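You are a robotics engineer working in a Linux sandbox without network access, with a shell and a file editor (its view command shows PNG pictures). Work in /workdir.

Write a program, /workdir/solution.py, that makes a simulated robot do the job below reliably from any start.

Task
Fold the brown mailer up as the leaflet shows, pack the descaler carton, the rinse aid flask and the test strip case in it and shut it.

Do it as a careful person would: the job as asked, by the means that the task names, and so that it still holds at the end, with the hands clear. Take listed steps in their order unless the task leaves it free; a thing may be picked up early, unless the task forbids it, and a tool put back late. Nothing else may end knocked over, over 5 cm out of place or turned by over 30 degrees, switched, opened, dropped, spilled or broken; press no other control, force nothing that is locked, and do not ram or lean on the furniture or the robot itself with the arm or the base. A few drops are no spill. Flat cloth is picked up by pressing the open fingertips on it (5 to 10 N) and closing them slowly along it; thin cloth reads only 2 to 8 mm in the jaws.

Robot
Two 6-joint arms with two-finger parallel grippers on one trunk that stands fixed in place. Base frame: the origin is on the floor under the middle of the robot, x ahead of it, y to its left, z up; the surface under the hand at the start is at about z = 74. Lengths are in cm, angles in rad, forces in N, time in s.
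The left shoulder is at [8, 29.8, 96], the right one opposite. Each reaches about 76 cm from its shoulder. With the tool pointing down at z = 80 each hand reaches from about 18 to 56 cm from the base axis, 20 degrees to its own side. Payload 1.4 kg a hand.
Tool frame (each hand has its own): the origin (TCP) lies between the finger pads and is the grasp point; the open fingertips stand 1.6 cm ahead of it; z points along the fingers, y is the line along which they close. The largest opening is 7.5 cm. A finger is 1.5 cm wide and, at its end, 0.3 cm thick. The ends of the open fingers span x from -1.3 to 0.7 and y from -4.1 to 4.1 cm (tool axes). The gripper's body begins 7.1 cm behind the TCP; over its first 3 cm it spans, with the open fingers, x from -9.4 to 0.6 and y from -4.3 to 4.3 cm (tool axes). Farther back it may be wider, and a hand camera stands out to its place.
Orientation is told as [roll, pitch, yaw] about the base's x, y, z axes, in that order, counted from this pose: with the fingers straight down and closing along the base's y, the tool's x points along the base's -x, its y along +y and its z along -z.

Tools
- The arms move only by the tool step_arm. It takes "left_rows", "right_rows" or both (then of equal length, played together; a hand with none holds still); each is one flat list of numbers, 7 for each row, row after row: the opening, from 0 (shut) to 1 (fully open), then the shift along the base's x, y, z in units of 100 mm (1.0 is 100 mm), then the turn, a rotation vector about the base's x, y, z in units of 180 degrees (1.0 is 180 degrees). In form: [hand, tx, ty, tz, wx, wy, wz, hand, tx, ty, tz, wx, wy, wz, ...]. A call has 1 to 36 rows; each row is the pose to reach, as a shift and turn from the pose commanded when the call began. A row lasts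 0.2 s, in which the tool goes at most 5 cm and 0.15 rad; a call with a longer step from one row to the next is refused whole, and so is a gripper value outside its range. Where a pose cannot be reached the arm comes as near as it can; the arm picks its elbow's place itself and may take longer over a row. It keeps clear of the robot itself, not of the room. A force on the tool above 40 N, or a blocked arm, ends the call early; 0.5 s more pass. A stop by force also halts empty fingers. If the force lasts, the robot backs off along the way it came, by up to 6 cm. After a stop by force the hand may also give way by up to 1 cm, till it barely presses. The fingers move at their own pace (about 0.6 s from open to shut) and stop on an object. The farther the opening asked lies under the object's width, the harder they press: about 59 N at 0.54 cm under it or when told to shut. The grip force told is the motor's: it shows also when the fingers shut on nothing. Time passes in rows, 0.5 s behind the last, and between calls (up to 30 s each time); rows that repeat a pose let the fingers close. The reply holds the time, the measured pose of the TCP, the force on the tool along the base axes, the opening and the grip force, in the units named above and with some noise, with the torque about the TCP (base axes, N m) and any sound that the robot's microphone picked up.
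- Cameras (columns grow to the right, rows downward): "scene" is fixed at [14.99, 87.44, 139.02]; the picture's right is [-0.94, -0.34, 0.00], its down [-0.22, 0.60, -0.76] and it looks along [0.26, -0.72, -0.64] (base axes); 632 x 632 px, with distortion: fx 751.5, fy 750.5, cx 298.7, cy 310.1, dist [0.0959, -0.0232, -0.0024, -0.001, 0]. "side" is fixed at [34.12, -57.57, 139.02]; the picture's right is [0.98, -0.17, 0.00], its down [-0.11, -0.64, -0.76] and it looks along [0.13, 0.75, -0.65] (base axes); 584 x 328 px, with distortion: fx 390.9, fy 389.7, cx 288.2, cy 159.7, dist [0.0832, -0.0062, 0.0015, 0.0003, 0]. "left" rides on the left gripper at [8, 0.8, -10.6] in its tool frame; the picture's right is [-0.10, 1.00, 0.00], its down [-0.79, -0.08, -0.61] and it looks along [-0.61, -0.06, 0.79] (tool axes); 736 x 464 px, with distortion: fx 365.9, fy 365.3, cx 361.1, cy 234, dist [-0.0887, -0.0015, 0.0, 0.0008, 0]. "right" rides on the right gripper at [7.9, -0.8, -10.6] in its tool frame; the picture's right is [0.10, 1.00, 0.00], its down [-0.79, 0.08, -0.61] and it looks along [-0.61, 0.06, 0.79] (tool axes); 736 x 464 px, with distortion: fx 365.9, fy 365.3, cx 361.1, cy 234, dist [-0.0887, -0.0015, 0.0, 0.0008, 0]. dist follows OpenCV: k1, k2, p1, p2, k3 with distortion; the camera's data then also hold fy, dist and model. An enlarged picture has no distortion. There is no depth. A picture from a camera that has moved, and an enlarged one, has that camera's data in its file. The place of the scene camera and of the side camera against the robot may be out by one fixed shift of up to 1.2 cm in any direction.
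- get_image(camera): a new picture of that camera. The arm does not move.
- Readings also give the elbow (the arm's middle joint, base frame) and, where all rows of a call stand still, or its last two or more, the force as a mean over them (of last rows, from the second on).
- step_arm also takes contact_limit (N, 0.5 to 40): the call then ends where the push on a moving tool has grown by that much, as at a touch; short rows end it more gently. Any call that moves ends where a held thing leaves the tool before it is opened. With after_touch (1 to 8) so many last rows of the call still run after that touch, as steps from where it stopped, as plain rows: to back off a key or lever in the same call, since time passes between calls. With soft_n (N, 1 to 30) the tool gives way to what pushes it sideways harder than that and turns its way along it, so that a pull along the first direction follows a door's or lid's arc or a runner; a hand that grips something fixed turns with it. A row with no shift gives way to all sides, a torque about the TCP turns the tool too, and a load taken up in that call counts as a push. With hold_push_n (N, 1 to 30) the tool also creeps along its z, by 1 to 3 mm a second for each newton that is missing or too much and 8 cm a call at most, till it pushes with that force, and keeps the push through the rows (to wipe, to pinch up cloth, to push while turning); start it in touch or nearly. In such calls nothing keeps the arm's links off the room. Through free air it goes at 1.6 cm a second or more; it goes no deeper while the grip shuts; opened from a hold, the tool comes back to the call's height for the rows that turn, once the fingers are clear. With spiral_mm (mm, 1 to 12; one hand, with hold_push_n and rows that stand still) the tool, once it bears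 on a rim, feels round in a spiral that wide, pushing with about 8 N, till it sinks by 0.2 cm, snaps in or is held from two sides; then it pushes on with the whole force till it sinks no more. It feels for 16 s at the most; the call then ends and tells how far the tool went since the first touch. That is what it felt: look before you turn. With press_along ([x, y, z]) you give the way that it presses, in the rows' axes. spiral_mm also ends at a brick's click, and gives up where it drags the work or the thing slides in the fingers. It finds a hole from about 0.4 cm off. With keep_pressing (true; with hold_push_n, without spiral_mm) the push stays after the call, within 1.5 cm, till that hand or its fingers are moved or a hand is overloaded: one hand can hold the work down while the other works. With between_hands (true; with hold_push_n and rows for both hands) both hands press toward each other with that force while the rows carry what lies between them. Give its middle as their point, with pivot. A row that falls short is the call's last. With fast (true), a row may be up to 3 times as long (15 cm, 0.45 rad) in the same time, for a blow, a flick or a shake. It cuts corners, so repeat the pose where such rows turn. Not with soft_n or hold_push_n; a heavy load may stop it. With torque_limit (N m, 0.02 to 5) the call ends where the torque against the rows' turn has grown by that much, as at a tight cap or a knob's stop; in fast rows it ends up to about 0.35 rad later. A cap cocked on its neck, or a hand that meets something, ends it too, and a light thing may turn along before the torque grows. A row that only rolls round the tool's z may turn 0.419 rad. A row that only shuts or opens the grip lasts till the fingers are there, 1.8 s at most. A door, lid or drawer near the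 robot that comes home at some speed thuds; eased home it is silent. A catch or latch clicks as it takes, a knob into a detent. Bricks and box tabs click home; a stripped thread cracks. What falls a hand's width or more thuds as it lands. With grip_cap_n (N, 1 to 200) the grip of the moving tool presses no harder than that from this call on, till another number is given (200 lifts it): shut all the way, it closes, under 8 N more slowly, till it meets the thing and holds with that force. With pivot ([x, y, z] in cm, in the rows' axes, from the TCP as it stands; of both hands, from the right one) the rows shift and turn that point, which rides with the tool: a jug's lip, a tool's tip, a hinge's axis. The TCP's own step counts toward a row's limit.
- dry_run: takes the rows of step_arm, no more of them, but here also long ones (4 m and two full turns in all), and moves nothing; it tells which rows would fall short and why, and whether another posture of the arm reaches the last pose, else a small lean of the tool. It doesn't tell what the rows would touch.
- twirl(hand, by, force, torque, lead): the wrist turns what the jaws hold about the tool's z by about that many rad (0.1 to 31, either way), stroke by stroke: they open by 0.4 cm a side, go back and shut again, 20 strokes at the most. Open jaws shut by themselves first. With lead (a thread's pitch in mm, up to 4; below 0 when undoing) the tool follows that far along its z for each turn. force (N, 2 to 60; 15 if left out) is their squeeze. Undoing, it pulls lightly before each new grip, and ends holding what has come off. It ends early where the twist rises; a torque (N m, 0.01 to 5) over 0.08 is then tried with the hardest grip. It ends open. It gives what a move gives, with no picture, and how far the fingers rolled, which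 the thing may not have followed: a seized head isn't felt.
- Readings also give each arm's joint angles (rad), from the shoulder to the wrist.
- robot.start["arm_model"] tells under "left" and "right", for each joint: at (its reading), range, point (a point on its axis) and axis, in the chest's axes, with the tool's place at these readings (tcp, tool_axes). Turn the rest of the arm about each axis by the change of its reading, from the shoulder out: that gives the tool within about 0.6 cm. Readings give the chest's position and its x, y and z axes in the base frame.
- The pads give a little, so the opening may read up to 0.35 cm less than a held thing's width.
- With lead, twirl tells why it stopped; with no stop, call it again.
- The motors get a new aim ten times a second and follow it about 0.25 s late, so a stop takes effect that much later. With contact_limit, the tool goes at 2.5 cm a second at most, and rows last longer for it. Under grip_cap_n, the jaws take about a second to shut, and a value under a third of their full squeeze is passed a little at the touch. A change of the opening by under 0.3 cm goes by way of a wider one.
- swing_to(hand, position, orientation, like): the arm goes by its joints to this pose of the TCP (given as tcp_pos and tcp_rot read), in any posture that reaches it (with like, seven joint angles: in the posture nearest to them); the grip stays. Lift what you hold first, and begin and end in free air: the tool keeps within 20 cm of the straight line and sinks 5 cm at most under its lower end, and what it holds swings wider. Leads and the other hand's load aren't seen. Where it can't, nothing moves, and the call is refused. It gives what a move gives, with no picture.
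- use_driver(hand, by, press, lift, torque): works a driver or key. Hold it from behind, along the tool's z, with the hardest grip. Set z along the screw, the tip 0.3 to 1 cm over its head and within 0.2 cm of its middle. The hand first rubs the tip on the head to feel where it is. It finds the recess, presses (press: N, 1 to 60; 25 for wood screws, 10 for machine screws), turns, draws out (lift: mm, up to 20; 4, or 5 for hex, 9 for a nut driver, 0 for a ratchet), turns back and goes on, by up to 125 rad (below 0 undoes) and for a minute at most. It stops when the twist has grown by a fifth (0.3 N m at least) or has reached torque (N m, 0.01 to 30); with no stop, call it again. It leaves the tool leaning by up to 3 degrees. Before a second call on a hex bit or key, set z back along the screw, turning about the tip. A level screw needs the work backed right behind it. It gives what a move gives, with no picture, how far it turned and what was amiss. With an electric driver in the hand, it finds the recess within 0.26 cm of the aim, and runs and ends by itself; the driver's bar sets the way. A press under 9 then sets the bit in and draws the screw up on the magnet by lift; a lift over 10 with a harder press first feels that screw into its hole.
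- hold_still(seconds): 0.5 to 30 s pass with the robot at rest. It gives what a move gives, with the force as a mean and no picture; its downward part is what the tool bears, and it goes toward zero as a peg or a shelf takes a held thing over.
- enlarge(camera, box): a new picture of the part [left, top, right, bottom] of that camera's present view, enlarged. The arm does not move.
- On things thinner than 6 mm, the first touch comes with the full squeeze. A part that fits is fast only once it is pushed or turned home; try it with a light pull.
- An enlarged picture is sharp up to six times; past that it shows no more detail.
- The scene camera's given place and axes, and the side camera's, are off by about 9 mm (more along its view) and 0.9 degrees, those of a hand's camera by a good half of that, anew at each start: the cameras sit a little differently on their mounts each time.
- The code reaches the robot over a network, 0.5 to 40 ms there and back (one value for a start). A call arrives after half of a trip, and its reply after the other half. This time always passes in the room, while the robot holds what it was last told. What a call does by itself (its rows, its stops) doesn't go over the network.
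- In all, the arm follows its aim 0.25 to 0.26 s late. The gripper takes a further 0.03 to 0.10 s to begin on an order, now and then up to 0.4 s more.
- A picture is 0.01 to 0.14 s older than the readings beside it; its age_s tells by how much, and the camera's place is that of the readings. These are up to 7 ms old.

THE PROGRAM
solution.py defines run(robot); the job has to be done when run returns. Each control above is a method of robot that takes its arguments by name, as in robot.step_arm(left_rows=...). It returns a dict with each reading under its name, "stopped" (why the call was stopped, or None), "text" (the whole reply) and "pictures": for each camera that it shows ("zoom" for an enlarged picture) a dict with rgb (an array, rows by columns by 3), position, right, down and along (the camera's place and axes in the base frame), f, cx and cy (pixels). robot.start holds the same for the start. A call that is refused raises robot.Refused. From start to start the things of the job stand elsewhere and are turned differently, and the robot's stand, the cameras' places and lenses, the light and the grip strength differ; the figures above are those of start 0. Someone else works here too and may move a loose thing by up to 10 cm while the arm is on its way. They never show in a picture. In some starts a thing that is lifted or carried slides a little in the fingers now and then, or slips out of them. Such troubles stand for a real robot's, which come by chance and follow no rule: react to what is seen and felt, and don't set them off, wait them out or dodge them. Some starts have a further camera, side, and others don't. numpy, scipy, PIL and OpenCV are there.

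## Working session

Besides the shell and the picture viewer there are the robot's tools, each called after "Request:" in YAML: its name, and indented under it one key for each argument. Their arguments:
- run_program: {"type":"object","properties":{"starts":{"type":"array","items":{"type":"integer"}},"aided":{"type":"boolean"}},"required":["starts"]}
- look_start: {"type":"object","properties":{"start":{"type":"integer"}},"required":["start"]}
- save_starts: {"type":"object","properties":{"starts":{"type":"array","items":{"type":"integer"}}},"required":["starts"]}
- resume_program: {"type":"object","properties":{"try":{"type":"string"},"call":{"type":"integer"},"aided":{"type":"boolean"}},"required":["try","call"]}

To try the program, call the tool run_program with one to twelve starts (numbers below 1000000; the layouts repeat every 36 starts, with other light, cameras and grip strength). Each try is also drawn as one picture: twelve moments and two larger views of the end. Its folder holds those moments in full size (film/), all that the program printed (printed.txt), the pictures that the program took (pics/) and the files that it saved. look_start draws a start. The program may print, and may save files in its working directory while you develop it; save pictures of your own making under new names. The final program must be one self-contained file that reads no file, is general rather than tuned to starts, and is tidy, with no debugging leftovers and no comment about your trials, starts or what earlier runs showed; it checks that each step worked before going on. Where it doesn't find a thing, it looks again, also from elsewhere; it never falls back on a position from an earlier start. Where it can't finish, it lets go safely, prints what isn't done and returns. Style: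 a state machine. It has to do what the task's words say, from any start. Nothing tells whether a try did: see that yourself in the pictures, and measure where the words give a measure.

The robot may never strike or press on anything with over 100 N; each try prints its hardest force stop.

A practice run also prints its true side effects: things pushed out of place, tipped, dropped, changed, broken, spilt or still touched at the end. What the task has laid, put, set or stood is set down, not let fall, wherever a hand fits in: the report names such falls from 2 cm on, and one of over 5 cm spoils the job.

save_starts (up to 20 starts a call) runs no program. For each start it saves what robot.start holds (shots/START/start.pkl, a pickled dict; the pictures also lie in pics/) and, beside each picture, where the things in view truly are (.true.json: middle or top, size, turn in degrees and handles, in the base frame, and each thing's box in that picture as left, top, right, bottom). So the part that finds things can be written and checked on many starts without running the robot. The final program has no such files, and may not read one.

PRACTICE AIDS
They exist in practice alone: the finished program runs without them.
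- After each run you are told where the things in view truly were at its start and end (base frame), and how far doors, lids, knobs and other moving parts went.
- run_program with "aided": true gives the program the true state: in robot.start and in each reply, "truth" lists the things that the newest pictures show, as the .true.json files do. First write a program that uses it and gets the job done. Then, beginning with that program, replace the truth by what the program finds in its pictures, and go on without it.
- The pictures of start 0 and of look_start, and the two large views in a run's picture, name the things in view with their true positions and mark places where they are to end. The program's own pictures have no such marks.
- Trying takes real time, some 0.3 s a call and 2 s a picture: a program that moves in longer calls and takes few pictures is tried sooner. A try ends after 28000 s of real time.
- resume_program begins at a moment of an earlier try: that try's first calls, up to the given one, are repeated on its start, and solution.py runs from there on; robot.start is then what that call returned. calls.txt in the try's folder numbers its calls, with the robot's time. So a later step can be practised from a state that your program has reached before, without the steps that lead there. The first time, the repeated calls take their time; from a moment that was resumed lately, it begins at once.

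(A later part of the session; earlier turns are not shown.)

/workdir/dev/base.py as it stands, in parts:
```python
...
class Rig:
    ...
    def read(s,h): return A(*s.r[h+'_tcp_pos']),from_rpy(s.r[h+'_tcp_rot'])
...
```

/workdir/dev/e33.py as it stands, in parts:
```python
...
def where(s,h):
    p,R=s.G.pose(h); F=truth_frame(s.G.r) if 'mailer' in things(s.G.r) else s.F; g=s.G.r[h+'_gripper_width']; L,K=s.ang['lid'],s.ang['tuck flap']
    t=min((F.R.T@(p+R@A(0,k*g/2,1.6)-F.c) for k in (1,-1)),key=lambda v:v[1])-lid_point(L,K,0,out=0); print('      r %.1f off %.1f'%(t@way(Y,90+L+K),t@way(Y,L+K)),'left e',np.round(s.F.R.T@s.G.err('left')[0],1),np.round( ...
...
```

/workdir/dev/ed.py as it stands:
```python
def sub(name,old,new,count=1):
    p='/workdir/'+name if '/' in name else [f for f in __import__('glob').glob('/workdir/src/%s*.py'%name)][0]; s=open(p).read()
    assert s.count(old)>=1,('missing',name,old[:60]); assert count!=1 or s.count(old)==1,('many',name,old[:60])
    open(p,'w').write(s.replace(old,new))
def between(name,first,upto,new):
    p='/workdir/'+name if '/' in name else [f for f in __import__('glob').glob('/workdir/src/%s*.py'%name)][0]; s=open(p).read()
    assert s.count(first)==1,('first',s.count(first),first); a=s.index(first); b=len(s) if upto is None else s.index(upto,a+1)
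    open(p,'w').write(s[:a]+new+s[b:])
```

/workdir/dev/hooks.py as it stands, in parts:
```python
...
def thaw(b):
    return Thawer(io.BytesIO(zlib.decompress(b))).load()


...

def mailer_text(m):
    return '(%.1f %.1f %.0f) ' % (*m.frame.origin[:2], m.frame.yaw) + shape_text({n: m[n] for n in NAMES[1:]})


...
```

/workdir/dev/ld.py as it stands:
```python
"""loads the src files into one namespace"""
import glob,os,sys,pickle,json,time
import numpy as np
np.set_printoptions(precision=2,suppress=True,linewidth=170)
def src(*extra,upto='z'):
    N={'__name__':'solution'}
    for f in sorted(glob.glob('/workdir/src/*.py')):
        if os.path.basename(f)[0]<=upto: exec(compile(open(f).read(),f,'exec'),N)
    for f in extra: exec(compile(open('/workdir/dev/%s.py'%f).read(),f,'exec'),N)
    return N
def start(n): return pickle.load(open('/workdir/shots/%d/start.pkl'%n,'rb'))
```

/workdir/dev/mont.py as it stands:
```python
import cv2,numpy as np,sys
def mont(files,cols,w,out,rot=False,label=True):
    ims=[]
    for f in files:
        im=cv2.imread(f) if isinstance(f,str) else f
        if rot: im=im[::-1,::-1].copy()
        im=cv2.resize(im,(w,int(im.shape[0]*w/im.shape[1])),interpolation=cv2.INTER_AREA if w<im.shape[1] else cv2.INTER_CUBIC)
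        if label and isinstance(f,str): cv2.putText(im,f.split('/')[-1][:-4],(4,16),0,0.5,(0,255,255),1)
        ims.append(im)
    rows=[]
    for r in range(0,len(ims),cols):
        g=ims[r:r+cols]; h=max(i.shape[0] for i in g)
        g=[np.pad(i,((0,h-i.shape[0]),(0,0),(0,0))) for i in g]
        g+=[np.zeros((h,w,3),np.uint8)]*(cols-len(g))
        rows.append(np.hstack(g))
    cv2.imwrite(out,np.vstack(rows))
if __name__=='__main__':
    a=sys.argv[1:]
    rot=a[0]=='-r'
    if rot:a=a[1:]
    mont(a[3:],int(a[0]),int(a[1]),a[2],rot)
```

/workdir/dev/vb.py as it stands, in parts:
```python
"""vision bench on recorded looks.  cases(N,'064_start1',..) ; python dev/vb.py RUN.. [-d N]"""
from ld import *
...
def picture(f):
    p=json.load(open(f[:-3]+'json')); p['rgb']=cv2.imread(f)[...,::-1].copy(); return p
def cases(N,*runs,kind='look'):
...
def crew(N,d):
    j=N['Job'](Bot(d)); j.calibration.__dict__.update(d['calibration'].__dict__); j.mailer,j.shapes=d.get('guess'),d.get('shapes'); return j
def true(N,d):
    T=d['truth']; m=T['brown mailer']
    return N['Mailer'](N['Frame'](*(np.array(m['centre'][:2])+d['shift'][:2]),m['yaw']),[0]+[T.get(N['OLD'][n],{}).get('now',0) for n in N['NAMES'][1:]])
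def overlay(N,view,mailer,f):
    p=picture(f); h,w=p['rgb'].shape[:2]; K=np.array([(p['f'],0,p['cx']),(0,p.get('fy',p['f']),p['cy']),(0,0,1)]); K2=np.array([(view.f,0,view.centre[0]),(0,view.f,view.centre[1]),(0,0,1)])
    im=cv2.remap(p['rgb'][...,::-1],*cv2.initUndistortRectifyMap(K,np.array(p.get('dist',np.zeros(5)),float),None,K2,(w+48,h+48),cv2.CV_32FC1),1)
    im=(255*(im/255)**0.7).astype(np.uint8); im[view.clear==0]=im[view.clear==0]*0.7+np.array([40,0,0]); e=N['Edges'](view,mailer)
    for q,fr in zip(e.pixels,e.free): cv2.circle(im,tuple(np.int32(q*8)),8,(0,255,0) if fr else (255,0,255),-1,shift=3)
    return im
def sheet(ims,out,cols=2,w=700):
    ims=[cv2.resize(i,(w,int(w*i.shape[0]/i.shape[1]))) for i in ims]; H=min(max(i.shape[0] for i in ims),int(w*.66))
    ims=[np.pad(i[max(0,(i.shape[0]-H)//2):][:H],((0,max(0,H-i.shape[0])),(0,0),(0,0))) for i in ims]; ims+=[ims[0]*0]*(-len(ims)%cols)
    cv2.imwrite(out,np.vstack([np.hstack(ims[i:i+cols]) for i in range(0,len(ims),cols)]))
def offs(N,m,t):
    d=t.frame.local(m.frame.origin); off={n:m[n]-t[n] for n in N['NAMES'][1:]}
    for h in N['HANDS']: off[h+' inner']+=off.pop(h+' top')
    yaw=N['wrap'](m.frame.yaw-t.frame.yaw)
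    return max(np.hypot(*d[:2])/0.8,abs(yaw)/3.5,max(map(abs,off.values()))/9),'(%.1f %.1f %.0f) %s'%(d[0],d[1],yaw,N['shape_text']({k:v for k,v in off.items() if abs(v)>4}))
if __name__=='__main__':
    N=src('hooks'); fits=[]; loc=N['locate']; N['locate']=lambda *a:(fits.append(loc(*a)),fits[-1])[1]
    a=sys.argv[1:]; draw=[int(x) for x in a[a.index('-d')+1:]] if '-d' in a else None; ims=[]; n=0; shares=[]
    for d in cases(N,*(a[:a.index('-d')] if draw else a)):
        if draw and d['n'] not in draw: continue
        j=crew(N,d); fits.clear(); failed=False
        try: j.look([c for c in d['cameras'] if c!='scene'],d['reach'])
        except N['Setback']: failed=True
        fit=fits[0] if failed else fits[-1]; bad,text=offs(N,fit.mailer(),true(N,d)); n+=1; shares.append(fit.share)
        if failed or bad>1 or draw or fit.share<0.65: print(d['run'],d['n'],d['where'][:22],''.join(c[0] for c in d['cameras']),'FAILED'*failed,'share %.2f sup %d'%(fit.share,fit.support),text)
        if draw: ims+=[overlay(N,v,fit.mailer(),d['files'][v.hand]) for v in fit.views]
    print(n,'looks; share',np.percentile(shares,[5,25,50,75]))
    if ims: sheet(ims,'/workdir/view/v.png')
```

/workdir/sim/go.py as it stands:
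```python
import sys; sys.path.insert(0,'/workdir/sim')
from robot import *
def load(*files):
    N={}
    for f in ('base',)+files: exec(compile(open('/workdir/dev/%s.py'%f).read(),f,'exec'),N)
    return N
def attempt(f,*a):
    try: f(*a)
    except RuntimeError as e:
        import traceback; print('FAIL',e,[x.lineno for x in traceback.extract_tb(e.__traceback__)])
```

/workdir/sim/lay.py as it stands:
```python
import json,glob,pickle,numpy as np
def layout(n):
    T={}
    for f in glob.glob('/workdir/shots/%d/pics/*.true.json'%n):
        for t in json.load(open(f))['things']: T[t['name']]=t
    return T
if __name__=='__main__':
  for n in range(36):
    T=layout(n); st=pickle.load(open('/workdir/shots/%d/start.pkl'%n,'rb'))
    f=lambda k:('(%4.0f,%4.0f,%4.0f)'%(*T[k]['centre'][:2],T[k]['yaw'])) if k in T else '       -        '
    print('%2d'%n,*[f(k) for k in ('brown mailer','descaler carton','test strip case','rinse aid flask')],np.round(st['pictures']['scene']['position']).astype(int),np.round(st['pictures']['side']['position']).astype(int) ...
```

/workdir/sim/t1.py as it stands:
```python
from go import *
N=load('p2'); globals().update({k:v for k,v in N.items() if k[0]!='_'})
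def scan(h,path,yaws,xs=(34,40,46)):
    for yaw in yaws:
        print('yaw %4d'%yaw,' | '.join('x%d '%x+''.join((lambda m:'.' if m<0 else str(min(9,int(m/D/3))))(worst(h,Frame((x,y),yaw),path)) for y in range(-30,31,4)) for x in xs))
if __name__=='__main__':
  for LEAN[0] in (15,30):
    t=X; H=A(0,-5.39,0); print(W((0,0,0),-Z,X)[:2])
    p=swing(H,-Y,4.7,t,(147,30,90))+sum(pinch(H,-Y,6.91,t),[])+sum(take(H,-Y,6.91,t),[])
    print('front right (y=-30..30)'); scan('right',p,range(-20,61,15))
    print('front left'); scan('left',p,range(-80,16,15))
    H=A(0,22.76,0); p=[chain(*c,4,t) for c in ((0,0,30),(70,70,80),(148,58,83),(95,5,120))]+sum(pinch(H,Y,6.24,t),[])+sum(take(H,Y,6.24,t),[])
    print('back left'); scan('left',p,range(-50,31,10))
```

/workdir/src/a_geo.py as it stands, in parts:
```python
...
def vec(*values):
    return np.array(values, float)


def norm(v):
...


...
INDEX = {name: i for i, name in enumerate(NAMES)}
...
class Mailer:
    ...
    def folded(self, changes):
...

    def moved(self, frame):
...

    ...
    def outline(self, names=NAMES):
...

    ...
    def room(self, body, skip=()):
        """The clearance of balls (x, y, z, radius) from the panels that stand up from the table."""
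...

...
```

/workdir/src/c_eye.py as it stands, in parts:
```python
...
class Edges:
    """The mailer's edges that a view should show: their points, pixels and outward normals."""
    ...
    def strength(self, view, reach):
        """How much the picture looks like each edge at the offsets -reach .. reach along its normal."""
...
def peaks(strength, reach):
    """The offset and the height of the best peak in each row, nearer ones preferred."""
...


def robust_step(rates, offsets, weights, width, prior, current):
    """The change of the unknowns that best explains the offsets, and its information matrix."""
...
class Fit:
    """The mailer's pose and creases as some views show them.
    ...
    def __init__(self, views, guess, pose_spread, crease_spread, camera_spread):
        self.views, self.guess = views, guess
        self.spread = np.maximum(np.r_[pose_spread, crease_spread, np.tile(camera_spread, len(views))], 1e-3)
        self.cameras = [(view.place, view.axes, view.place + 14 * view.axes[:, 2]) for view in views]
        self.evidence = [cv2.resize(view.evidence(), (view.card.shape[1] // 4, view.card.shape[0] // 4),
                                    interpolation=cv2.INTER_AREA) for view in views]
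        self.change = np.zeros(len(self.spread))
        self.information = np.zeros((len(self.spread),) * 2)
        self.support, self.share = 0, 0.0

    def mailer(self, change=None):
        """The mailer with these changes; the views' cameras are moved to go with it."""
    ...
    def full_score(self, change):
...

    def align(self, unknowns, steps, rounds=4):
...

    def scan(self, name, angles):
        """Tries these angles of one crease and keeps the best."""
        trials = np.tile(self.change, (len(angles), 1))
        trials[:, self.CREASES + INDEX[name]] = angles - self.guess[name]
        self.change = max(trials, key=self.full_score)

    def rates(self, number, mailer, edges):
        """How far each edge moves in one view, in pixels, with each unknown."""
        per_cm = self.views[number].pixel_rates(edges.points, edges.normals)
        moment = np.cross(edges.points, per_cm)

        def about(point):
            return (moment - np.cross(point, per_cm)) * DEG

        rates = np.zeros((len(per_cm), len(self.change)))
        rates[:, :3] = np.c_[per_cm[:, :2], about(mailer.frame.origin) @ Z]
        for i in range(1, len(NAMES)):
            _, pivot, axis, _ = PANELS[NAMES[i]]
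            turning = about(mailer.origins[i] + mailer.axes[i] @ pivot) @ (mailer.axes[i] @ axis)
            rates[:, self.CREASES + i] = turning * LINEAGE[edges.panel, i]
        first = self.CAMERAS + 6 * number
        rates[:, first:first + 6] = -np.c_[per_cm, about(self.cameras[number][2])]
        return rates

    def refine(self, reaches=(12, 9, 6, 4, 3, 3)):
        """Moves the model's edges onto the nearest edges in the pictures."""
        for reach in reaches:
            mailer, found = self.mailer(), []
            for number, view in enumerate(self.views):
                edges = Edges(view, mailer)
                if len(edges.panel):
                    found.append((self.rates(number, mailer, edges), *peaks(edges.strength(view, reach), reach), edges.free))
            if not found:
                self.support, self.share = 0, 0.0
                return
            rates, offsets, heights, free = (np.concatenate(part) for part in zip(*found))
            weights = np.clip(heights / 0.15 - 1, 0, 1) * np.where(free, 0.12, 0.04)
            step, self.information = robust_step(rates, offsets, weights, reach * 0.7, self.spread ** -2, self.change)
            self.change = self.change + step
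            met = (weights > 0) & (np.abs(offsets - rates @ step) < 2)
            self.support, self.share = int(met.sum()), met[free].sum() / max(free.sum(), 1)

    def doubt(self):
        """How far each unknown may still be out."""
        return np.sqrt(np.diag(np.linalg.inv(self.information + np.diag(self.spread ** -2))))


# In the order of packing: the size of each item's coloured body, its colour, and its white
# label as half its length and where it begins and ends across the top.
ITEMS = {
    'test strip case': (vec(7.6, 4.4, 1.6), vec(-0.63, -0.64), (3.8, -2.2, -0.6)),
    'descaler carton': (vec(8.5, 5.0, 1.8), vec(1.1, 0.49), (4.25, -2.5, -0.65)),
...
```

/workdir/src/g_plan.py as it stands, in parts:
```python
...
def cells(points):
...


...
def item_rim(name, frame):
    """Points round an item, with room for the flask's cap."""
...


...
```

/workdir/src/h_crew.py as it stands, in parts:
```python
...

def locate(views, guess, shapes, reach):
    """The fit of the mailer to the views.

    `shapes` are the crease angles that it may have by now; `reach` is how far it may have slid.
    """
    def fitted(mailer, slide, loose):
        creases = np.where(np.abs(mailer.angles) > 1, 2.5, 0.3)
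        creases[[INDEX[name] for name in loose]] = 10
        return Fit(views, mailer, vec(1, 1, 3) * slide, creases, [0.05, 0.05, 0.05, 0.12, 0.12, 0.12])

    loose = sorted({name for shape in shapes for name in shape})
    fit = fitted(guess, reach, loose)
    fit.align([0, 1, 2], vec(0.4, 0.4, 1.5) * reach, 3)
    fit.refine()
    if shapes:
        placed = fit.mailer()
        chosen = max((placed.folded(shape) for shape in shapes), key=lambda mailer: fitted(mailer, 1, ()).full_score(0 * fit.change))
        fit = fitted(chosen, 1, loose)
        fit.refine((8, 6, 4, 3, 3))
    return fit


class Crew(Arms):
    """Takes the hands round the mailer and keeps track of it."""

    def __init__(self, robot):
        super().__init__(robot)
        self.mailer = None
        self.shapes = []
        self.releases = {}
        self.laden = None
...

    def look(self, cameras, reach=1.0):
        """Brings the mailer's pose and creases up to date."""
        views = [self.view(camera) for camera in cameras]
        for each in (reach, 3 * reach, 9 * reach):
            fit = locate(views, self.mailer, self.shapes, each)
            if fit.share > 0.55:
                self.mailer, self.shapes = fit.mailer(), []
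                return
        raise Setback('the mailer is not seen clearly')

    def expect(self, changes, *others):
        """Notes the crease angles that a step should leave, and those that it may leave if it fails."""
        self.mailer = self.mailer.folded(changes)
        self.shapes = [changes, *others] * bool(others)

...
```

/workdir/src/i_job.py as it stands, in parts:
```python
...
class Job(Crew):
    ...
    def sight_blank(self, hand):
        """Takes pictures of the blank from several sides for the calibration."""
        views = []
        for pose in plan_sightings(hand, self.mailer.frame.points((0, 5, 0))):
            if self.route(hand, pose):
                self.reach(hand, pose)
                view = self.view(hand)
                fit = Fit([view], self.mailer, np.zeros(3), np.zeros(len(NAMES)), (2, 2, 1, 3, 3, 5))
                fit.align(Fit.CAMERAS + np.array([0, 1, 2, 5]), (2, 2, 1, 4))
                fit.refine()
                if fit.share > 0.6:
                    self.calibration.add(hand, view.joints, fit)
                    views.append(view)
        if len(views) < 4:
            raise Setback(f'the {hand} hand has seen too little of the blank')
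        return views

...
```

View /workdir/view/v.png

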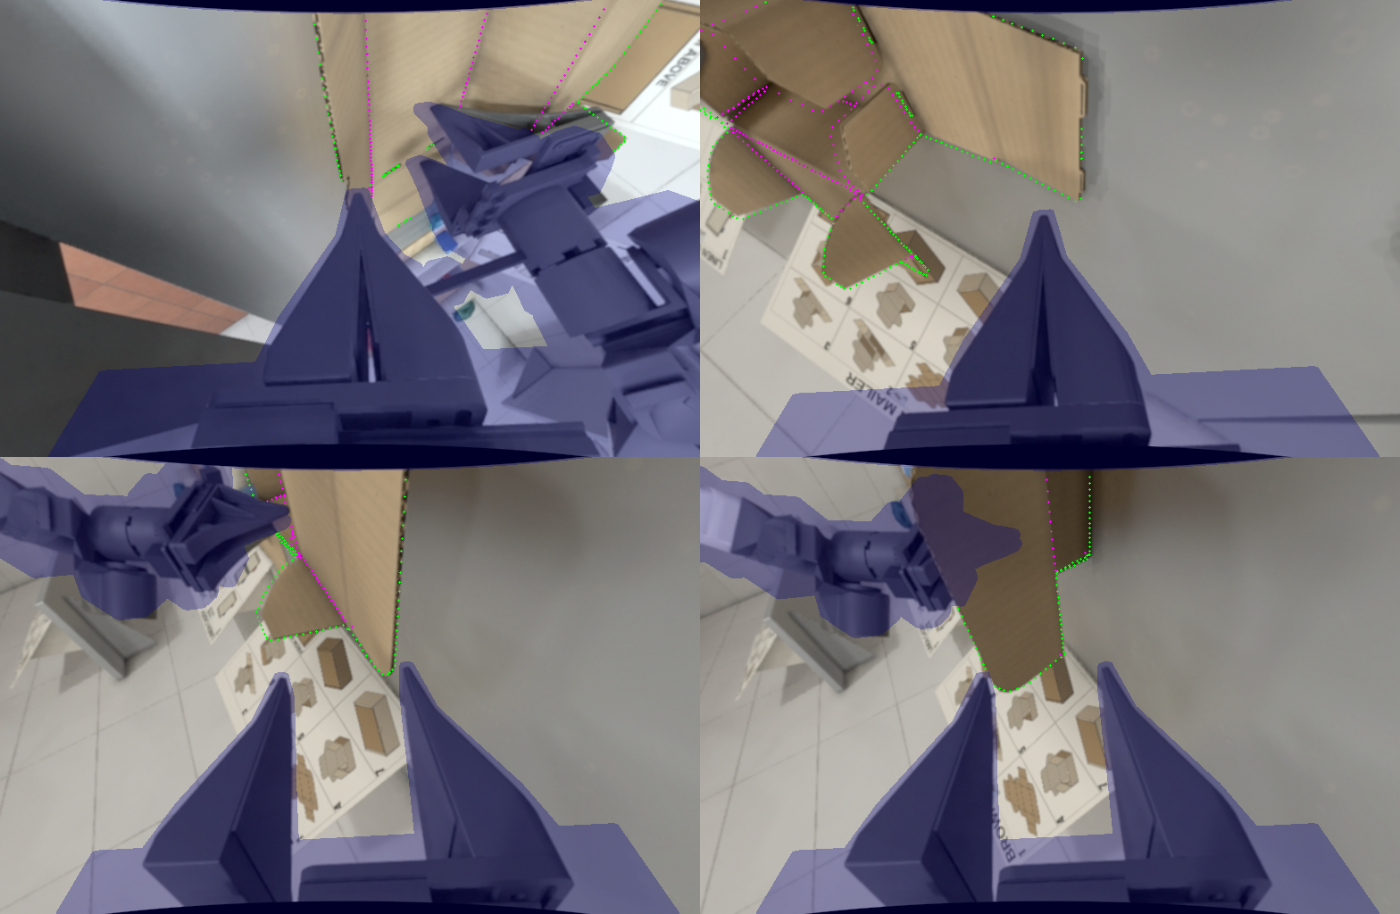

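```bash
cd /workdir; cat > /tmp/v2.py <<'E'
from vb import *
N=src('hooks'); ims=[]; nc=N['neutral_colour']; casts=[]
N['neutral_colour']=lambda c:(casts.append(nc(c)),casts[-1])[1]
for r in ('064_start1','070','071','064_start3'):
  seen={'left':[],'right':[]}
  for d in cases(N,r):
    for h in ('left','right'):
        if h in d['files']:
            v=N['View'](picture(d['files'][h])); seen[h].append(casts[-1])
            if h=='left' and (r,d['n']) in (('064_start1',250),('070',451),('071',558),('071',579)): ims.append(cv2.cvtColor((v.card*255).astype(np.uint8),cv2.COLOR_GRAY2BGR)); print(r,d['n'],casts[-1])
  for h in seen: print(r,h,'median',np.median(seen[h],0),'min',np.min(seen[h],0),'max',np.max(seen[h],0),'pct',np.percentile(seen[h],[10,90],axis=0).ravel())
sheet(ims,'view/v.png',w=500)
E
sim/run /tmp/v2.py
```

```text
064_start1 250 [-0.07 -0.03]
064_start1 left median [-0.08 -0.04] min [-0.1  -0.05] max [-0.06 -0.03] pct [-0.1  -0.05 -0.06 -0.03]
064_start1 right median [0.15 0.11] min [0.15 0.1 ] max [0.16 0.11] pct [0.15 0.1  0.16 0.11]
070 451 [0.03 0.01]
070 left median [0.08 0.03] min [0.03 0.01] max [0.09 0.04] pct [0.03 0.01 0.09 0.04]
070 right median [ 0.01 -0.02] min [ 0.01 -0.02] max [ 0.01 -0.02] pct [ 0.01 -0.02  0.01 -0.02]
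071 558 [0.07 0.03]
071 579 [0.07 0.03]
071 left median [0.08 0.04] min [0.05 0.02] max [0.09 0.04] pct [0.05 0.02 0.09 0.04]
071 right median [ 0.01 -0.02] min [ 0.01 -0.02] max [0.08 0.02] pct [ 0.01 -0.02  0.02 -0.01]
064_start3 left median [-0.08 -0.04] min [-0.08 -0.04] max [-0.08 -0.04] pct [-0.08 -0.04 -0.08 -0.04]
064_start3 right median [0.07 0.04] min [0.07 0.04] max [0.07 0.04] pct [0.07 0.04 0.07 0.04]
```

View /workdir/view/v.png

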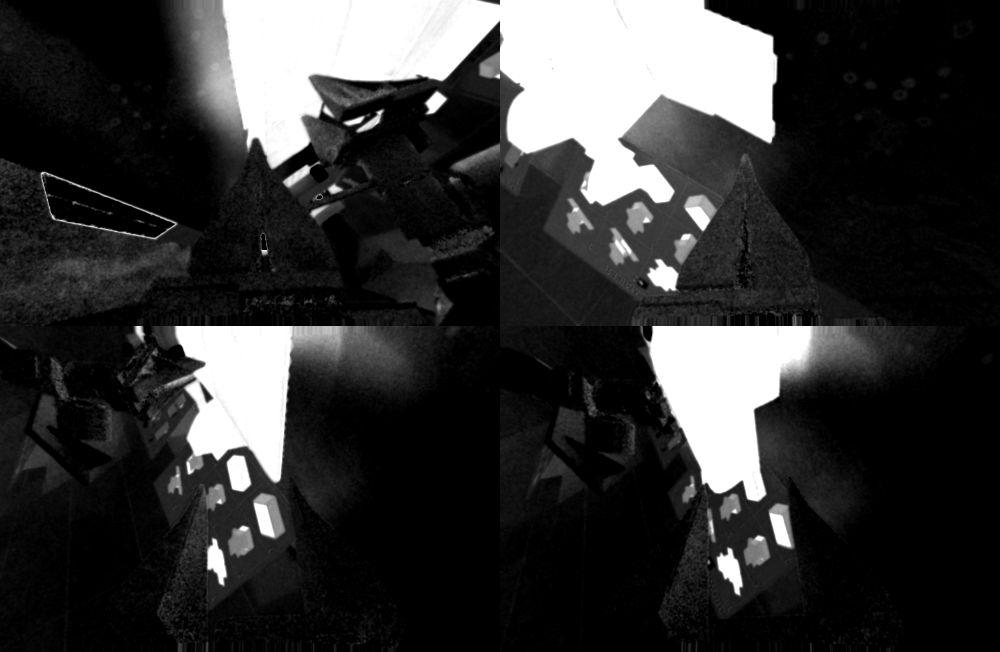

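```bash
cd /workdir; sim/run - <<'E'
from ed import *
between('c',"    def scan(self, name, angles):","    def rates(self, number",'''    def scan(self, name, angles):
        """Tries these angles of one crease, and takes the best if it is clearly better than the present one."""
        trials = np.tile(self.change, (len(angles), 1))
        trials[:, self.CREASES + INDEX[name]] = angles - self.guess[name]
        scores = [self.full_score(trial) for trial in trials]
        if max(scores) > self.full_score(self.change) + 60:
            self.change = trials[np.argmax(scores)]

''')
between('c',"    def refine(self, reaches","# In the order of packing",'''    def refine(self, reaches=(12, 9, 6, 4, 3, 3)):
        """Moves the model's edges onto the nearest edges in the pictures."""
        for reach in reaches:
            mailer, found = self.mailer(), []
            for number, view in enumerate(self.views):
                edges = Edges(view, mailer)
                if len(edges.panel):
                    found.append((self.rates(number, mailer, edges), *peaks(edges.strength(view, reach), reach), edges.free))
            if found:
                rates, offsets, heights, free = (np.concatenate(part) for part in zip(*found))
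                weights = np.clip(heights / 0.15 - 1, 0, 1) * np.where(free, 0.12, 0.04)
                step, self.information = robust_step(rates, offsets, weights, reach * 0.7, self.spread ** -2, self.change)
                self.change = self.change + step

    def share(self):
        """The share of the mailer's outline that the pictures bear out."""
        mailer, met = self.mailer(), []
        for view in self.views:
            edges = Edges(view, mailer)
            if edges.free.any():
                slack = np.maximum(0.22 * view.f / np.linalg.norm(edges.points - view.place, axis=1), 2)
                near = np.abs(np.arange(-7, 8)) <= slack[:, None]
                met += list((edges.strength(view, 7) * near).max(1)[edges.free] > 0.17)
        return sum(met) / max(len(met), 25)


''')
sub('c',"        self.support, self.share = 0, 0.0\n\n    def mailer","\n    def mailer")
sub('i',"if fit.share > 0.6:","if fit.share() > 0.7:")
between('h',"def locate(views","class Crew",'''def locate(views, guess, shapes, reach, doubted=()):
    """The fit of the mailer to the views.

    `shapes` are the crease angles that it may have by now, `reach` is how far it may
    have slid, and the `doubted` creases may stand at any angle.
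    """
    def fitted(mailer, slide, loose):
        creases = np.where(np.abs(mailer.angles) > 1, 2.5, 0.3)
        creases[[INDEX[name] for name in loose]] = 10
        return Fit(views, mailer, vec(1, 1, 3) * slide, creases, [0.05, 0.05, 0.05, 0.12, 0.12, 0.12])

    loose = sorted({name for shape in shapes for name in shape})
    fit = fitted(guess, reach, loose)
    fit.align([0, 1, 2], vec(0.4, 0.4, 1.5) * reach, 3 + int(np.log2(reach)))
    fit.refine()
    if shapes:
        placed = fit.mailer()
        chosen = max((placed.folded(shape) for shape in shapes), key=lambda mailer: fitted(mailer, 1, ()).full_score(0 * fit.change))
        fit = fitted(chosen, 1, loose)
        fit.refine((8, 6, 4, 3, 3))
    if doubted:
        fit = fitted(fit.mailer(), 1, doubted)
        for name in doubted:
            fit.scan(name, np.arange(-130, 10, 8) if name == 'lid' and fit.guess['lid'] < 0 else np.arange(-16, 112, 8))
        fit = fitted(fit.mailer(), 1, loose)
        fit.refine((8, 6, 4, 3, 3))
    return fit


''')
between('h',"    def look(self, cameras","    def expect(",'''    def look(self, cameras, reach=1.0, doubted=()):
        """Brings the mailer's pose and creases up to date; returns whether it was seen clearly."""
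        views, fits = [self.view(camera) for camera in cameras], []
        for each in (reach, 3 * reach, 9 * reach):
            fit = locate(views, self.mailer, self.shapes, each, doubted)
            fits.append((fit.share(), fit.mailer()))
            if fits[-1][0] > 0.72:
                break
        share, mailer = max(fits, key=lambda fit: fit[0] - 0.05 * (fit is not fits[0]))
        if share > 0.6:
            self.mailer, self.shapes = mailer, []
        return share > 0.6

''')
s=open('dev/vb.py').read()
s=s[:s.index("if __name__")]+'''if __name__=='__main__':
    N=src('hooks'); fits=[]; loc=N['locate']; N['locate']=lambda *a:(fits.append(loc(*a)),fits[-1])[1]
    a=sys.argv[1:]; flags=[x for x in a if x in('-s','-p','-w')]; a=[x for x in a if x not in flags]
    draw=[int(x) for x in a[a.index('-d')+1:]] if '-d' in a else None; ims=[]; n=0; shares=[]; rng=np.random.default_rng(1)
    for d in cases(N,*(a[:a.index('-d')] if draw else a)):
        if draw and d['n'] not in draw or flags and len(d['cameras'])<2: continue
        j=crew(N,d); fits.clear(); t=true(N,d); note=''
        if '-p' in flags:
            f=j.mailer.frame; u=rng.uniform(-1,1,3)*(8,8,25); note=str(u); j.mailer=j.mailer.moved(N['Frame'](*(f.origin[:2]+u[:2]),f.yaw+u[2]))
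        if '-w' in flags:
            k=rng.choice([k for k in N['NAMES'][1:] if not k.endswith('top') and not(('ear' in k or 'outer' in k or 'inner' in k) and t[k.split()[0]+' outer']>80)]); u=j.mailer[k]+(-40 if j.mailer[k]>45 else 40); note='%s=%.0f'%(k,u); j.mailer=j.mailer.folded({k:u})
        doubted=[k for k in N['NAMES'][1:] if not k.endswith('top')] if '-s' in flags else ()
        failed=not j.look([c for c in d['cameras'] if c!='scene'],d['reach'],doubted)
        fit=fits[0] if failed else min(fits,key=lambda f:np.abs(f.mailer().frame.origin-j.mailer.frame.origin).sum()); bad,text=offs(N,fit.mailer(),t); n+=1; shares.append(fit.share())
        if failed or bad>1.2 or draw or shares[-1]<0.7: print(d['run'],d['n'],d['where'][:22],''.join(c[0] for c in d['cameras']),'FAILED'*failed,'share %.2f'%shares[-1],text,note)
        if draw: ims+=[overlay(N,v,fit.mailer(),d['files'][v.hand]) for v in fit.views]
    print(n,'looks; share',np.percentile(shares,[5,25,50,75]))
    if ims: sheet(ims,'/workdir/view/v.png')
'''
open('dev/vb.py','w').write(s)
E
(time sim/run dev/vb.py 064 065 066 067 068 069 070 071) 2>&1 | grep -v "^$\|user\|sys" > /tmp/a.txt & (time sim/run dev/vb.py -p 064 070 071) 2>&1 | grep -v "^$\|user\|sys" > /tmp/b.txt; wait; cat /tmp/a.txt /tmp/b.txt
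```

```text
064_start1 58 pry>begin:959 l  share 0.89 (-0.8 -0.5 -3)  
064_start1 110 inspect:855 lr  share 0.89 (0.1 0.2 -1) lw13 
064_start1 184 inspect:855 lr  share 0.81 (0.2 0.2 -1) lbe11 rbe11 rw5 
064_start1 224 fold>begin:971 l  share 0.69 (0.8 0.0 -2)  
064_start1 250 fold>begin:971 l FAILED share 0.39 (0.7 0.2 -1)  
064_start7 257 inspect:855 lr  share 0.75 (-0.1 0.3 1) lbe13 rbe13 rw5 
064_start7 299 twist_ears>begin:18 r  share 0.80 (-0.0 0.4 1) B-5 rw11 
064_start7 404 inspect:855 lr  share 0.81 (-0.1 0.4 1) ri-42 
065_start7 401 inspect:855 lr  share 0.80 (-0.1 0.3 1) ri-40 
065_start7 437 inspect:855 lr  share 0.81 (-0.2 0.3 2) rfe21 rbe16 ri-12 
065_start7 473 inspect:855 lr  share 0.83 (0.0 0.1 2) F-11 rfe-8 
065_start7 510 inspect:855 lr  share 0.83 (-0.1 0.4 1) rfe5 ri-14 
065_start7 514 hold>begin:33 l  share 0.80 (0.0 -0.0 1) rfe5 ri-14 
065_start7 525 roll>begin:36 r  share 0.79 (0.1 0.4 2) rfe4 ri-12 
067_start7 410 inspect:867 lr  share 0.84 (-0.1 0.2 1) ro-8 ri29 
068_start7 553 inspect:866 lr  share 0.75 (-0.2 0.3 2) ro-12 ri-32 
070_start7 451 roll>begin:49 l  share 0.61 (-0.2 -0.0 1) rbe-5 ri-6 
071_start7 558 crease_tuck>begin:255 l  share 0.78 (-0.7 0.7 3) rfe-5 
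166 looks; share [0.75 0.82 0.86 0.91]
real	0m28.679s
064_start1 110 inspect:855 lr  share 0.88 (0.0 0.2 -1) lw13 [-2.72  4.61 -9.84]
064_start1 184 inspect:855 lr  share 0.81 (0.2 0.2 -1) lbe11 rbe11 rw5 [-3.51 -0.24 24.04]
064_start7 257 inspect:855 lr  share 0.75 (-0.1 0.3 1) lbe13 rbe13 rw5 [-1.27  2.64 -2.2 ]
064_start7 404 inspect:855 lr  share 0.81 (-0.1 0.4 1) ri-42 [ 7.55  4.39 14.56]
59 looks; share [0.81 0.83 0.86 0.91]
real	0m18.177s
```

```bash
cd /workdir; (time sim/run dev/vb.py -s 064_start7 065 068 070 071) 2>&1 | grep -v "^$\|user\|sys" > /tmp/a.txt & (time sim/run dev/vb.py -s -w 064 071) 2>&1 | grep -v "^$\|user\|sys" > /tmp/b.txt; wait; cat /tmp/a.txt /tmp/b.txt
```

```text
064_start7 257 inspect:855 lr  share 0.75 (-0.1 0.3 1) lbe13 rbe13 rw4 
065_start7 437 inspect:855 lr  share 0.83 (-0.2 0.3 2) rfe21 rbe16 
068_start7 553 inspect:866 lr  share 0.75 (-0.2 0.3 2) ro-12 ri-32 
44 looks; share [0.79 0.84 0.85 0.86]
real	1m22.585s
064_start1 110 inspect:855 lr  share 0.88 (0.1 0.2 -1) lw13 front=40
064_start1 127 inspect:855 lr  share 0.86 (0.1 0.2 -2) B-7 L14 K-8 lid=40
064_start1 184 inspect:855 lr  share 0.85 (0.2 0.3 -1) rbe11 rw4 right inner=40
064_start1 199 inspect:855 lr  share 0.76 (0.2 0.2 -1) K40 tuck=40
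064_start1 213 inspect:855 lr  share 0.77 (0.2 0.3 -2) K64 left front ear=40
064_start1 240 inspect:855 lr  share 0.82 (0.3 0.3 -1) K64 right outer=40
064_start1 264 inspect:855 lr  share 0.83 (0.2 0.4 -1) K64 left back ear=29
064_start1 284 inspect:855 lr  share 0.78 (0.3 0.3 -1) K40 tuck=40
064_start1 297 inspect:855 lr  share 0.78 (0.4 0.3 -1) K56 rw7 right wing=57
064_start1 312 inspect:855 lr  share 0.78 (0.4 0.3 -1) K40 tuck=40
064_start1 325 inspect:855 lr  share 0.79 (0.4 0.2 -1) K56 left back ear=31
064_start1 338 inspect:855 lr  share 0.80 (0.3 0.2 -1) K64 rfe41 right front ear=40
064_start1 350 inspect:855 lr  share 0.79 (0.3 0.2 -1) K64 left outer=40
064_start3 135 inspect:855 lr  share 0.87 (-0.0 0.1 2) lw40 left wing=40
064_start7 99 inspect:855 lr  share 0.91 (-0.1 0.1 1) ro-7 ri16 right inner=40
064_start7 257 inspect:855 lr  share 0.75 (-0.1 0.3 1) lbe13 rbe13 rw4 tuck=40
064_start7 314 inspect:855 lr  share 0.85 (0.0 0.2 1) rbe-40 right back ear=45
064_start7 352 inspect:855 lr  share 0.85 (-0.3 0.3 1) lfe17 front=46
064_start7 366 inspect:855 lr  share 0.75 (-0.0 0.4 1) K40 tuck=40
064_start7 533 inspect:855 lr  share 0.83 (-0.3 0.2 1) rbe-41 right back ear=42
071_start7 528 inspect:955 lr FAILED share 0.49 (-0.3 2.7 -0) F-35 B11 front=46
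071_start7 575 tuck_in:268 ls  share 0.64 (0.3 -1.8 1) F18 B10 L8 K-73 rw-93 back=46
54 looks; share [0.75 0.83 0.86 0.91]
real	1m39.240s
```

```bash
cd /workdir; grep -n "STATE\|SETBACK\|items" runs/064_start3/log.txt | cut -c1-260 | head -40; cat runs/064_start3/printed.txt | head -20 | cut -c1-200
```

```text
1:   0 t   0 STATE survey
19:  33 t  56   mailer (36.2 5.0 -17)  items {'test': '51.4 -18.8 58', 'desc': '37.0 -22.9 16', 'rins': '22.6 27.1 118'} flat [31.87  0.   74.  ]
20:  33 t  56   shift [-0.25  0.49  0.  ] yaw 1.5 true items {'test': ([50.5, -18.8, 74.8], 56.0), 'desc': ([37.1, -23.5, 74.9], 20.0), 'rins': ([23.1, 27.3, 75.0], 118.0)}
21:  33 t  56 STATE inspect
24:  36 t  56 STATE shift test strip case
36:  48 t  76 STATE inspect
40:  52 t  79 STATE shift descaler carton
43:  56 t  84 SETBACK
44:  56 t  84 STATE recover
46:  57 t  86 STATE inspect
50:  61 t  89 STATE find descaler carton
54:  67 t  99 STATE inspect
58:  71 t 106 STATE shift rinse aid flask
61:  74 t 113 SETBACK
62:  74 t 113 STATE recover
63:  74 t 113 STATE inspect
68:  79 t 120 STATE find rinse aid flask
74:  88 t 135 SETBACK
75:  88 t 135 STATE recover
76:  88 t 135 STATE inspect
81:  93 t 140 STATE find rinse aid flask
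87: 102 t 155 SETBACK
88: 102 t 155 STATE recover
89: 102 t 155 STATE inspect
94: 107 t 161 STATE find rinse aid flask
100: 116 t 176 SETBACK
101: 116 t 176 STATE recover
102: 116 t 176 STATE inspect
107: 121 t 182 STATE find rinse aid flask
113: 130 t 197 SETBACK
114: 130 t 197 STATE recover
115: 130 t 197 STATE inspect
120: 135 t 203 STATE find rinse aid flask
126: 144 t 218 SETBACK
127: 144 t 218 STATE recover
128: 144 t 218 STATE inspect
shift descaler carton: the descaler carton is not under the hand
shift rinse aid flask: the rinse aid flask is not under the hand
find rinse aid flask: the left hand finds no way
find rinse aid flask: the left hand finds no way
find rinse aid flask: the left hand finds no way
find rinse aid flask: the left hand finds no way
find rinse aid flask: the left hand finds no way
Not done: the step "find rinse aid flask" keeps failing. Not packed: test strip case, descaler carton, rinse aid flask. The mailer is not shut.
surve@0 shift.tsc@56 shift.dc@79 ! find.dc@89 shift.raf@106 ! find.raf@120 ! find.raf@140 ! find.raf@161 ! find.raf@182 ! find.raf@203 ! end t224
```

```bash
cd /workdir; sed -n '40,43p;58,61p' runs/064_start3/log.txt | cut -c1-160; ls runs/064_start3/pics | grep png | sed -n '22,45p' | tr '\n' ' '
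```

```text
  52 t  79 STATE shift descaler carton
  53 t  82    go_over>reach:106 r e[0.2 0.  0.1] F[ 0. -0.  2.] w3.04 | 
  55 t  84    shift>over_item:106 r e[-0.1 -0.   0. ] F[-2. -3.  1.] w3.04 | 
  56 t  84 SETBACK
  71 t 106 STATE shift rinse aid flask
  72 t 108    go_over>park:114 l e[0.1 0.1 0.3] F[0. 0. 1.] w7.49 | 
  73 t 113    go_over>reach:114 r e[-0.   0.  -0.5] F[-1. -6.  1.] w7.49 | 
  74 t 113 SETBACK
044_right.png 046_right.png 048_right.png 061_scene.png 062_left.png 063_right.png 065_right.png 067_right.png 071_scene.png 072_left.png 073_right.png 075_right.png 078_right.png 080_right.png 083_scene.png 084_left.png 085_right.png 089_right.png 093_scene.png 094_left.png 095_right.png 097_left.png 100_left.png 102_left.png 
```

```bash
cd /workdir; P=runs/064_start3/pics; python3 dev/mont.py 2 600 view/m.png $P/065_right.png $P/067_right.png $P/089_right.png $P/083_scene.png
```

```text
(no output)
```

View /workdir/view/m.png

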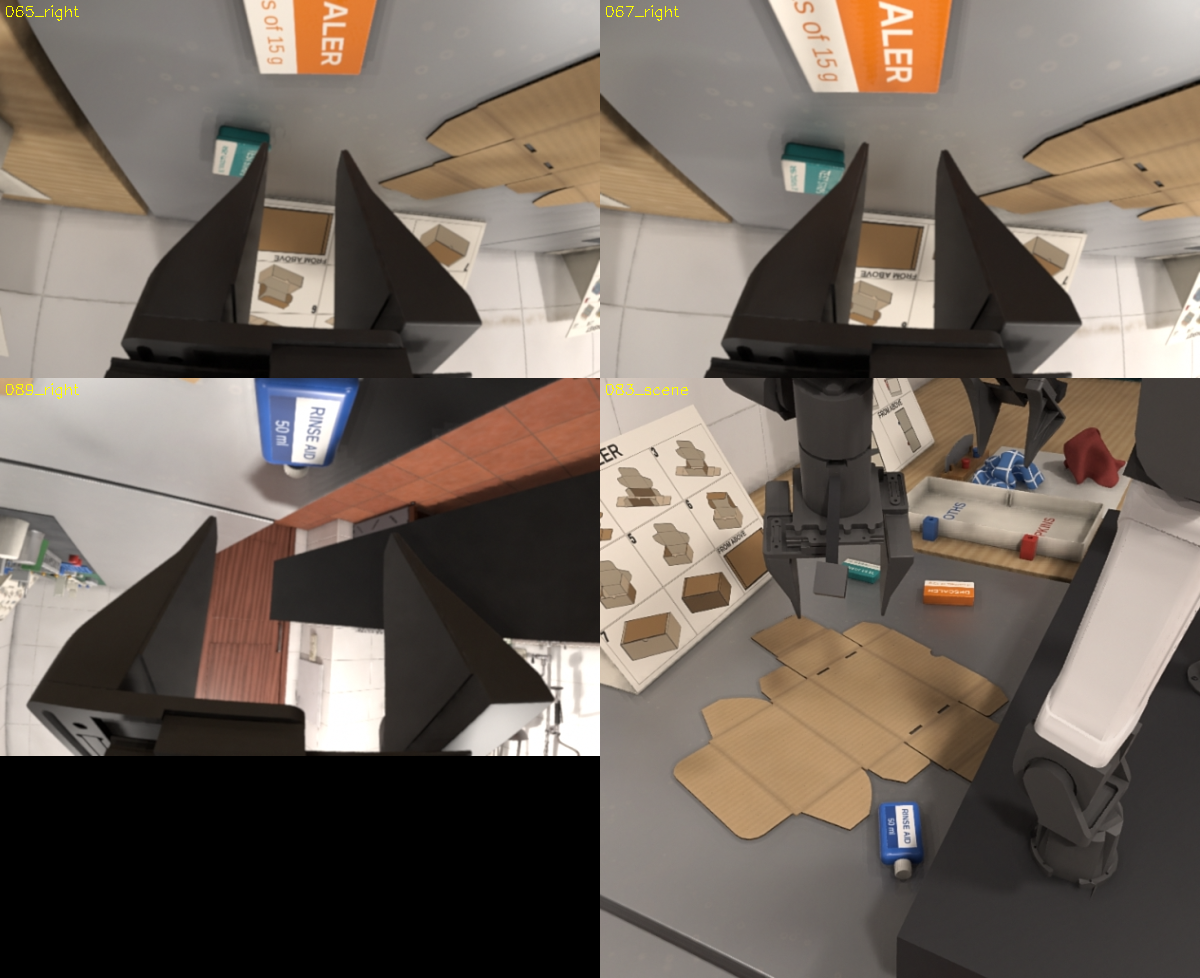

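```bash
cd /workdir; cat /tmp/t1.py; cat > /tmp/m1.py <<'E'
from vb import *
N=src('hooks'); globals().update({k:v for k,v in N.items() if k[0]!='_' and k not in('run',)})
def draw(table,room,mailer,items):
    im=np.zeros((*room.shape,3),np.uint8); im[table.room>0]=(110,110,110); im[(table.room>0.5)&(room>0)]=(60,170,60); im[(room<0)]+=np.uint8((0,0,70))
    im=cv2.resize(im,None,fx=3,fy=3,interpolation=0)
    for c in mailer.outline(): cv2.polylines(im,[np.int32((cells(c)+.5)*3)],True,(90,160,220))
    for k,f in items.items(): cv2.polylines(im,[cv2.convexHull(np.int32((cells(item_rim(k,f))+.5)*3))],True,(255,255,0))
    return im[100:520,40:320][::-1]
if __name__=='__main__':
  ims=[]
  for f in sys.argv[1:]:
    d=thaw(open(glob.glob(f)[0],'rb').read())['data']; ims.append(draw(d['table'],d['needed_room'],d['mailer'],d['items']))
  cv2.imwrite('view/m.png',np.hstack(ims))
E
sim/run /tmp/m1.py 'runs/064_start3/cp_0052*' 'runs/064_start1/cp_00[34]*_pry*' 'runs/064_start7/cp_00[34]*_[ps]*'
```

```text
from ld import *
from lay import layout
N=src(upto='g'); globals().update(N)
def one(n):
    T=layout(n); F=Frame(*T['brown mailer']['centre'][:2],T['brown mailer']['yaw']); M=Mailer(F); t0=time.time(); out=['%2d'%n]
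    st=start(n); views=[View(p) for p in st['pictures'].values()]
    items={k:Frame(*T[k]['centre'][:2],T[k]['yaw']) for k in ITEMS}
    tb=Table(views,M.outline()+[item_corners(k,f) for k,f in items.items()]); out.append('xf%.0f'%tb.flat_place.origin[0])
    ff=first_flap(M); room=tb.working_room(M,ff)
    def shift(k,M,room):
        for i in range(3):
            oth=[item_rim(o,f) for o,f in items.items() if o!=k]; g=plan_picking(k,items[k],M)
            p=plan_shifting(k,g,free_spots(k,items[k],tb,room,oth))
            if p: out.append('%s>%s'%(k[0],p[0].hand[0])); items[k]=p[1]; return
            try: c=plan_dragging(k,items[k],M)
            except Setback: out.append('NODRAG '+k[:4]); return
            d=items[k].axes@(c.move['pull'][-1].place-c.move['down'][-1].place)*0.85; items[k]=Frame(*(items[k].origin+d)[:2],items[k].yaw); out.append('drag %s'%(k[:4]))
            if not in_the_way(k,items[k],room) and plan_packing(k,items[k],Mailer(BUILDING_PLACE),CARD): return
        out.append('STUCK')
    for k in ITEMS:
        if in_the_way(k,items[k],room): shift(k,M,room)
    def fold(M,flap):
        c=plan_prying(M,flap); M=M.folded({flap:10}); w,h=plan_wedging(M,flap); out.append('%s:%s%.1f,%s%.1f/%.1f'%(flap[0].upper(),c.hand[0],c.score,w.hand[0],w.score,h.score)); return M.folded({flap:84 if flap=='front' else 102})
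    def carry(M,goal):
        for i in range(4):
            if M.frame.near(goal,1.5,4): break
            fr=carrying_frames(M,goal,tb.far); c,ps=plan_carrying(M,fr); out.append('c%s%.1f'%(c.hand[0],c.score)); M=M.moved(ps[-1])
        else: out.append('CARRYFAIL')
        return M
    try:
        for i in range(7):
            if M.frame.near(tb.flat_place,1.5,4): break
            f=first_flap(M)
            if M[f]<20: M=fold(M,f); continue
            fr=carrying_frames(M,tb.flat_place,tb.far); c,ps=plan_carrying(M,fr); out.append('c%s%.1f'%(c.hand[0],c.score)); M=M.moved(ps[-1])
        else: out.append('CARRYFAIL')
        for f in HANDLES[1:]:
            if M[f]<20: M=fold(M,f)
        w,h=plan_cranking(M); out.append('B:%.1f/%.1f'%(w.score,h.score)); M=carry(M.folded({'back':77,'lid':-86}),BUILDING_PLACE)
        if M['front']<20: M=fold(M,'front')
    except Setback as e: out.append('FAIL %s'%e)
    B=Mailer(BUILDING_PLACE).folded({'front':86,'back':90,'lid':-86,'left wing':100,'right wing':100,**{s+' '+p:90 for s in HANDS for p in('front ear','back ear','outer','top','inner')}})
    room=room_map(B.outline())-4; out.append('|')
    for k in ITEMS:
        p=plan_packing(k,items[k],B,CARD)
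        if not p: shift(k,B,room); p=plan_packing(k,items[k],B,CARD)
        out.append('%s%.1f'%(p[0][0].hand[0],p[0][0].score) if p else 'NOPACK'); items[k]=Frame(0,0,0)
    print(*out,'%.0fs'%(time.time()-t0),flush=True)
for n in map(int,sys.argv[1:]): one(n)Traceback (most recent call last):
  File "/tmp/m1.py", line 12, in <module>
    d=thaw(open(glob.glob(f)[0],'rb').read())['data']; ims.append(draw(d['table'],d['needed_room'],d['mailer'],d['items']))
                ~~~~~~~~~~~~^^^
IndexError: list index out of range
```

View /workdir/view/m.png

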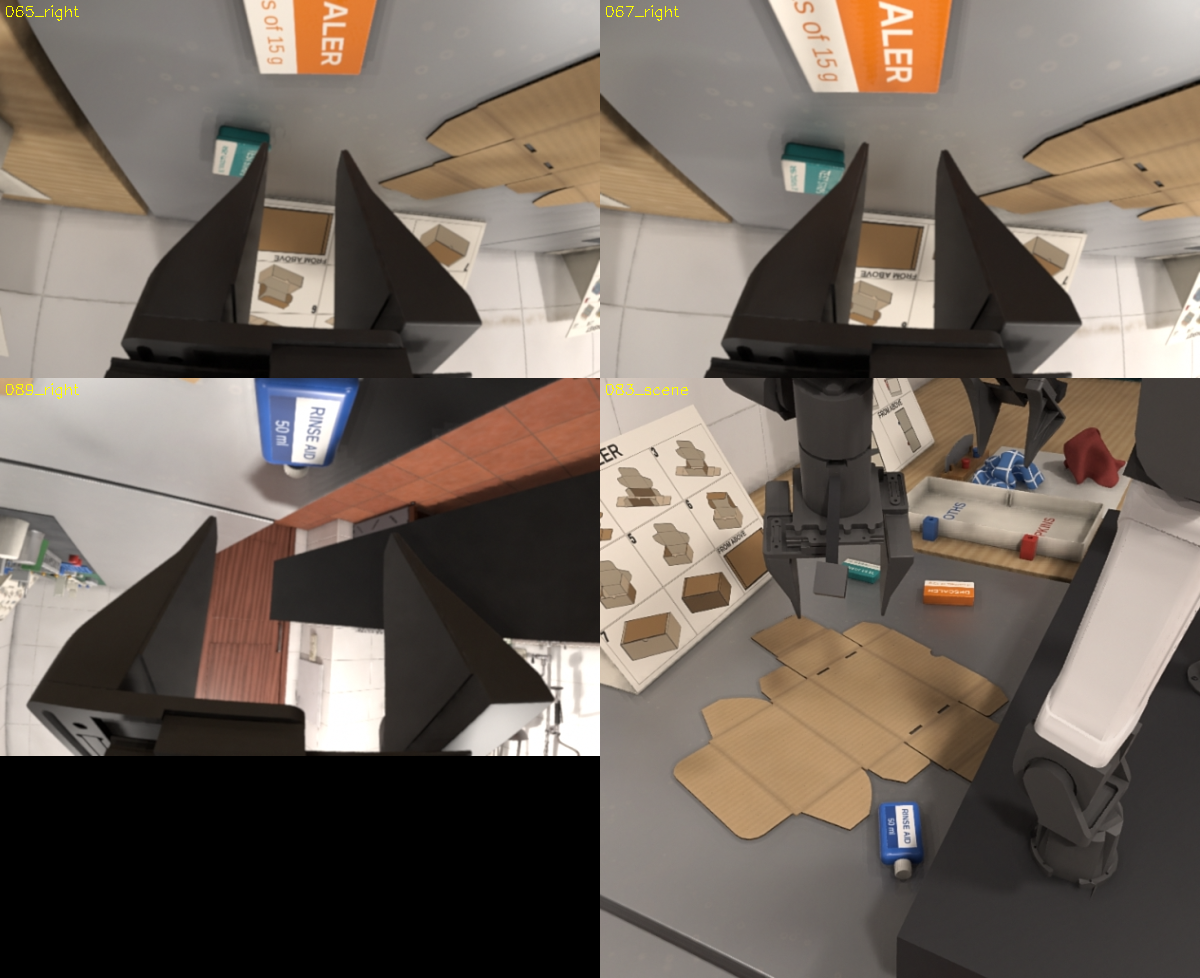

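```bash
cd /workdir; sim/run /tmp/m1.py 'runs/064_start3/cp_0052*' "$(ls runs/064_start1/cp_* | sed -n 4p)" "$(ls runs/064_start7/cp_* | sed -n 4p)"
```

```text
(no output)
```

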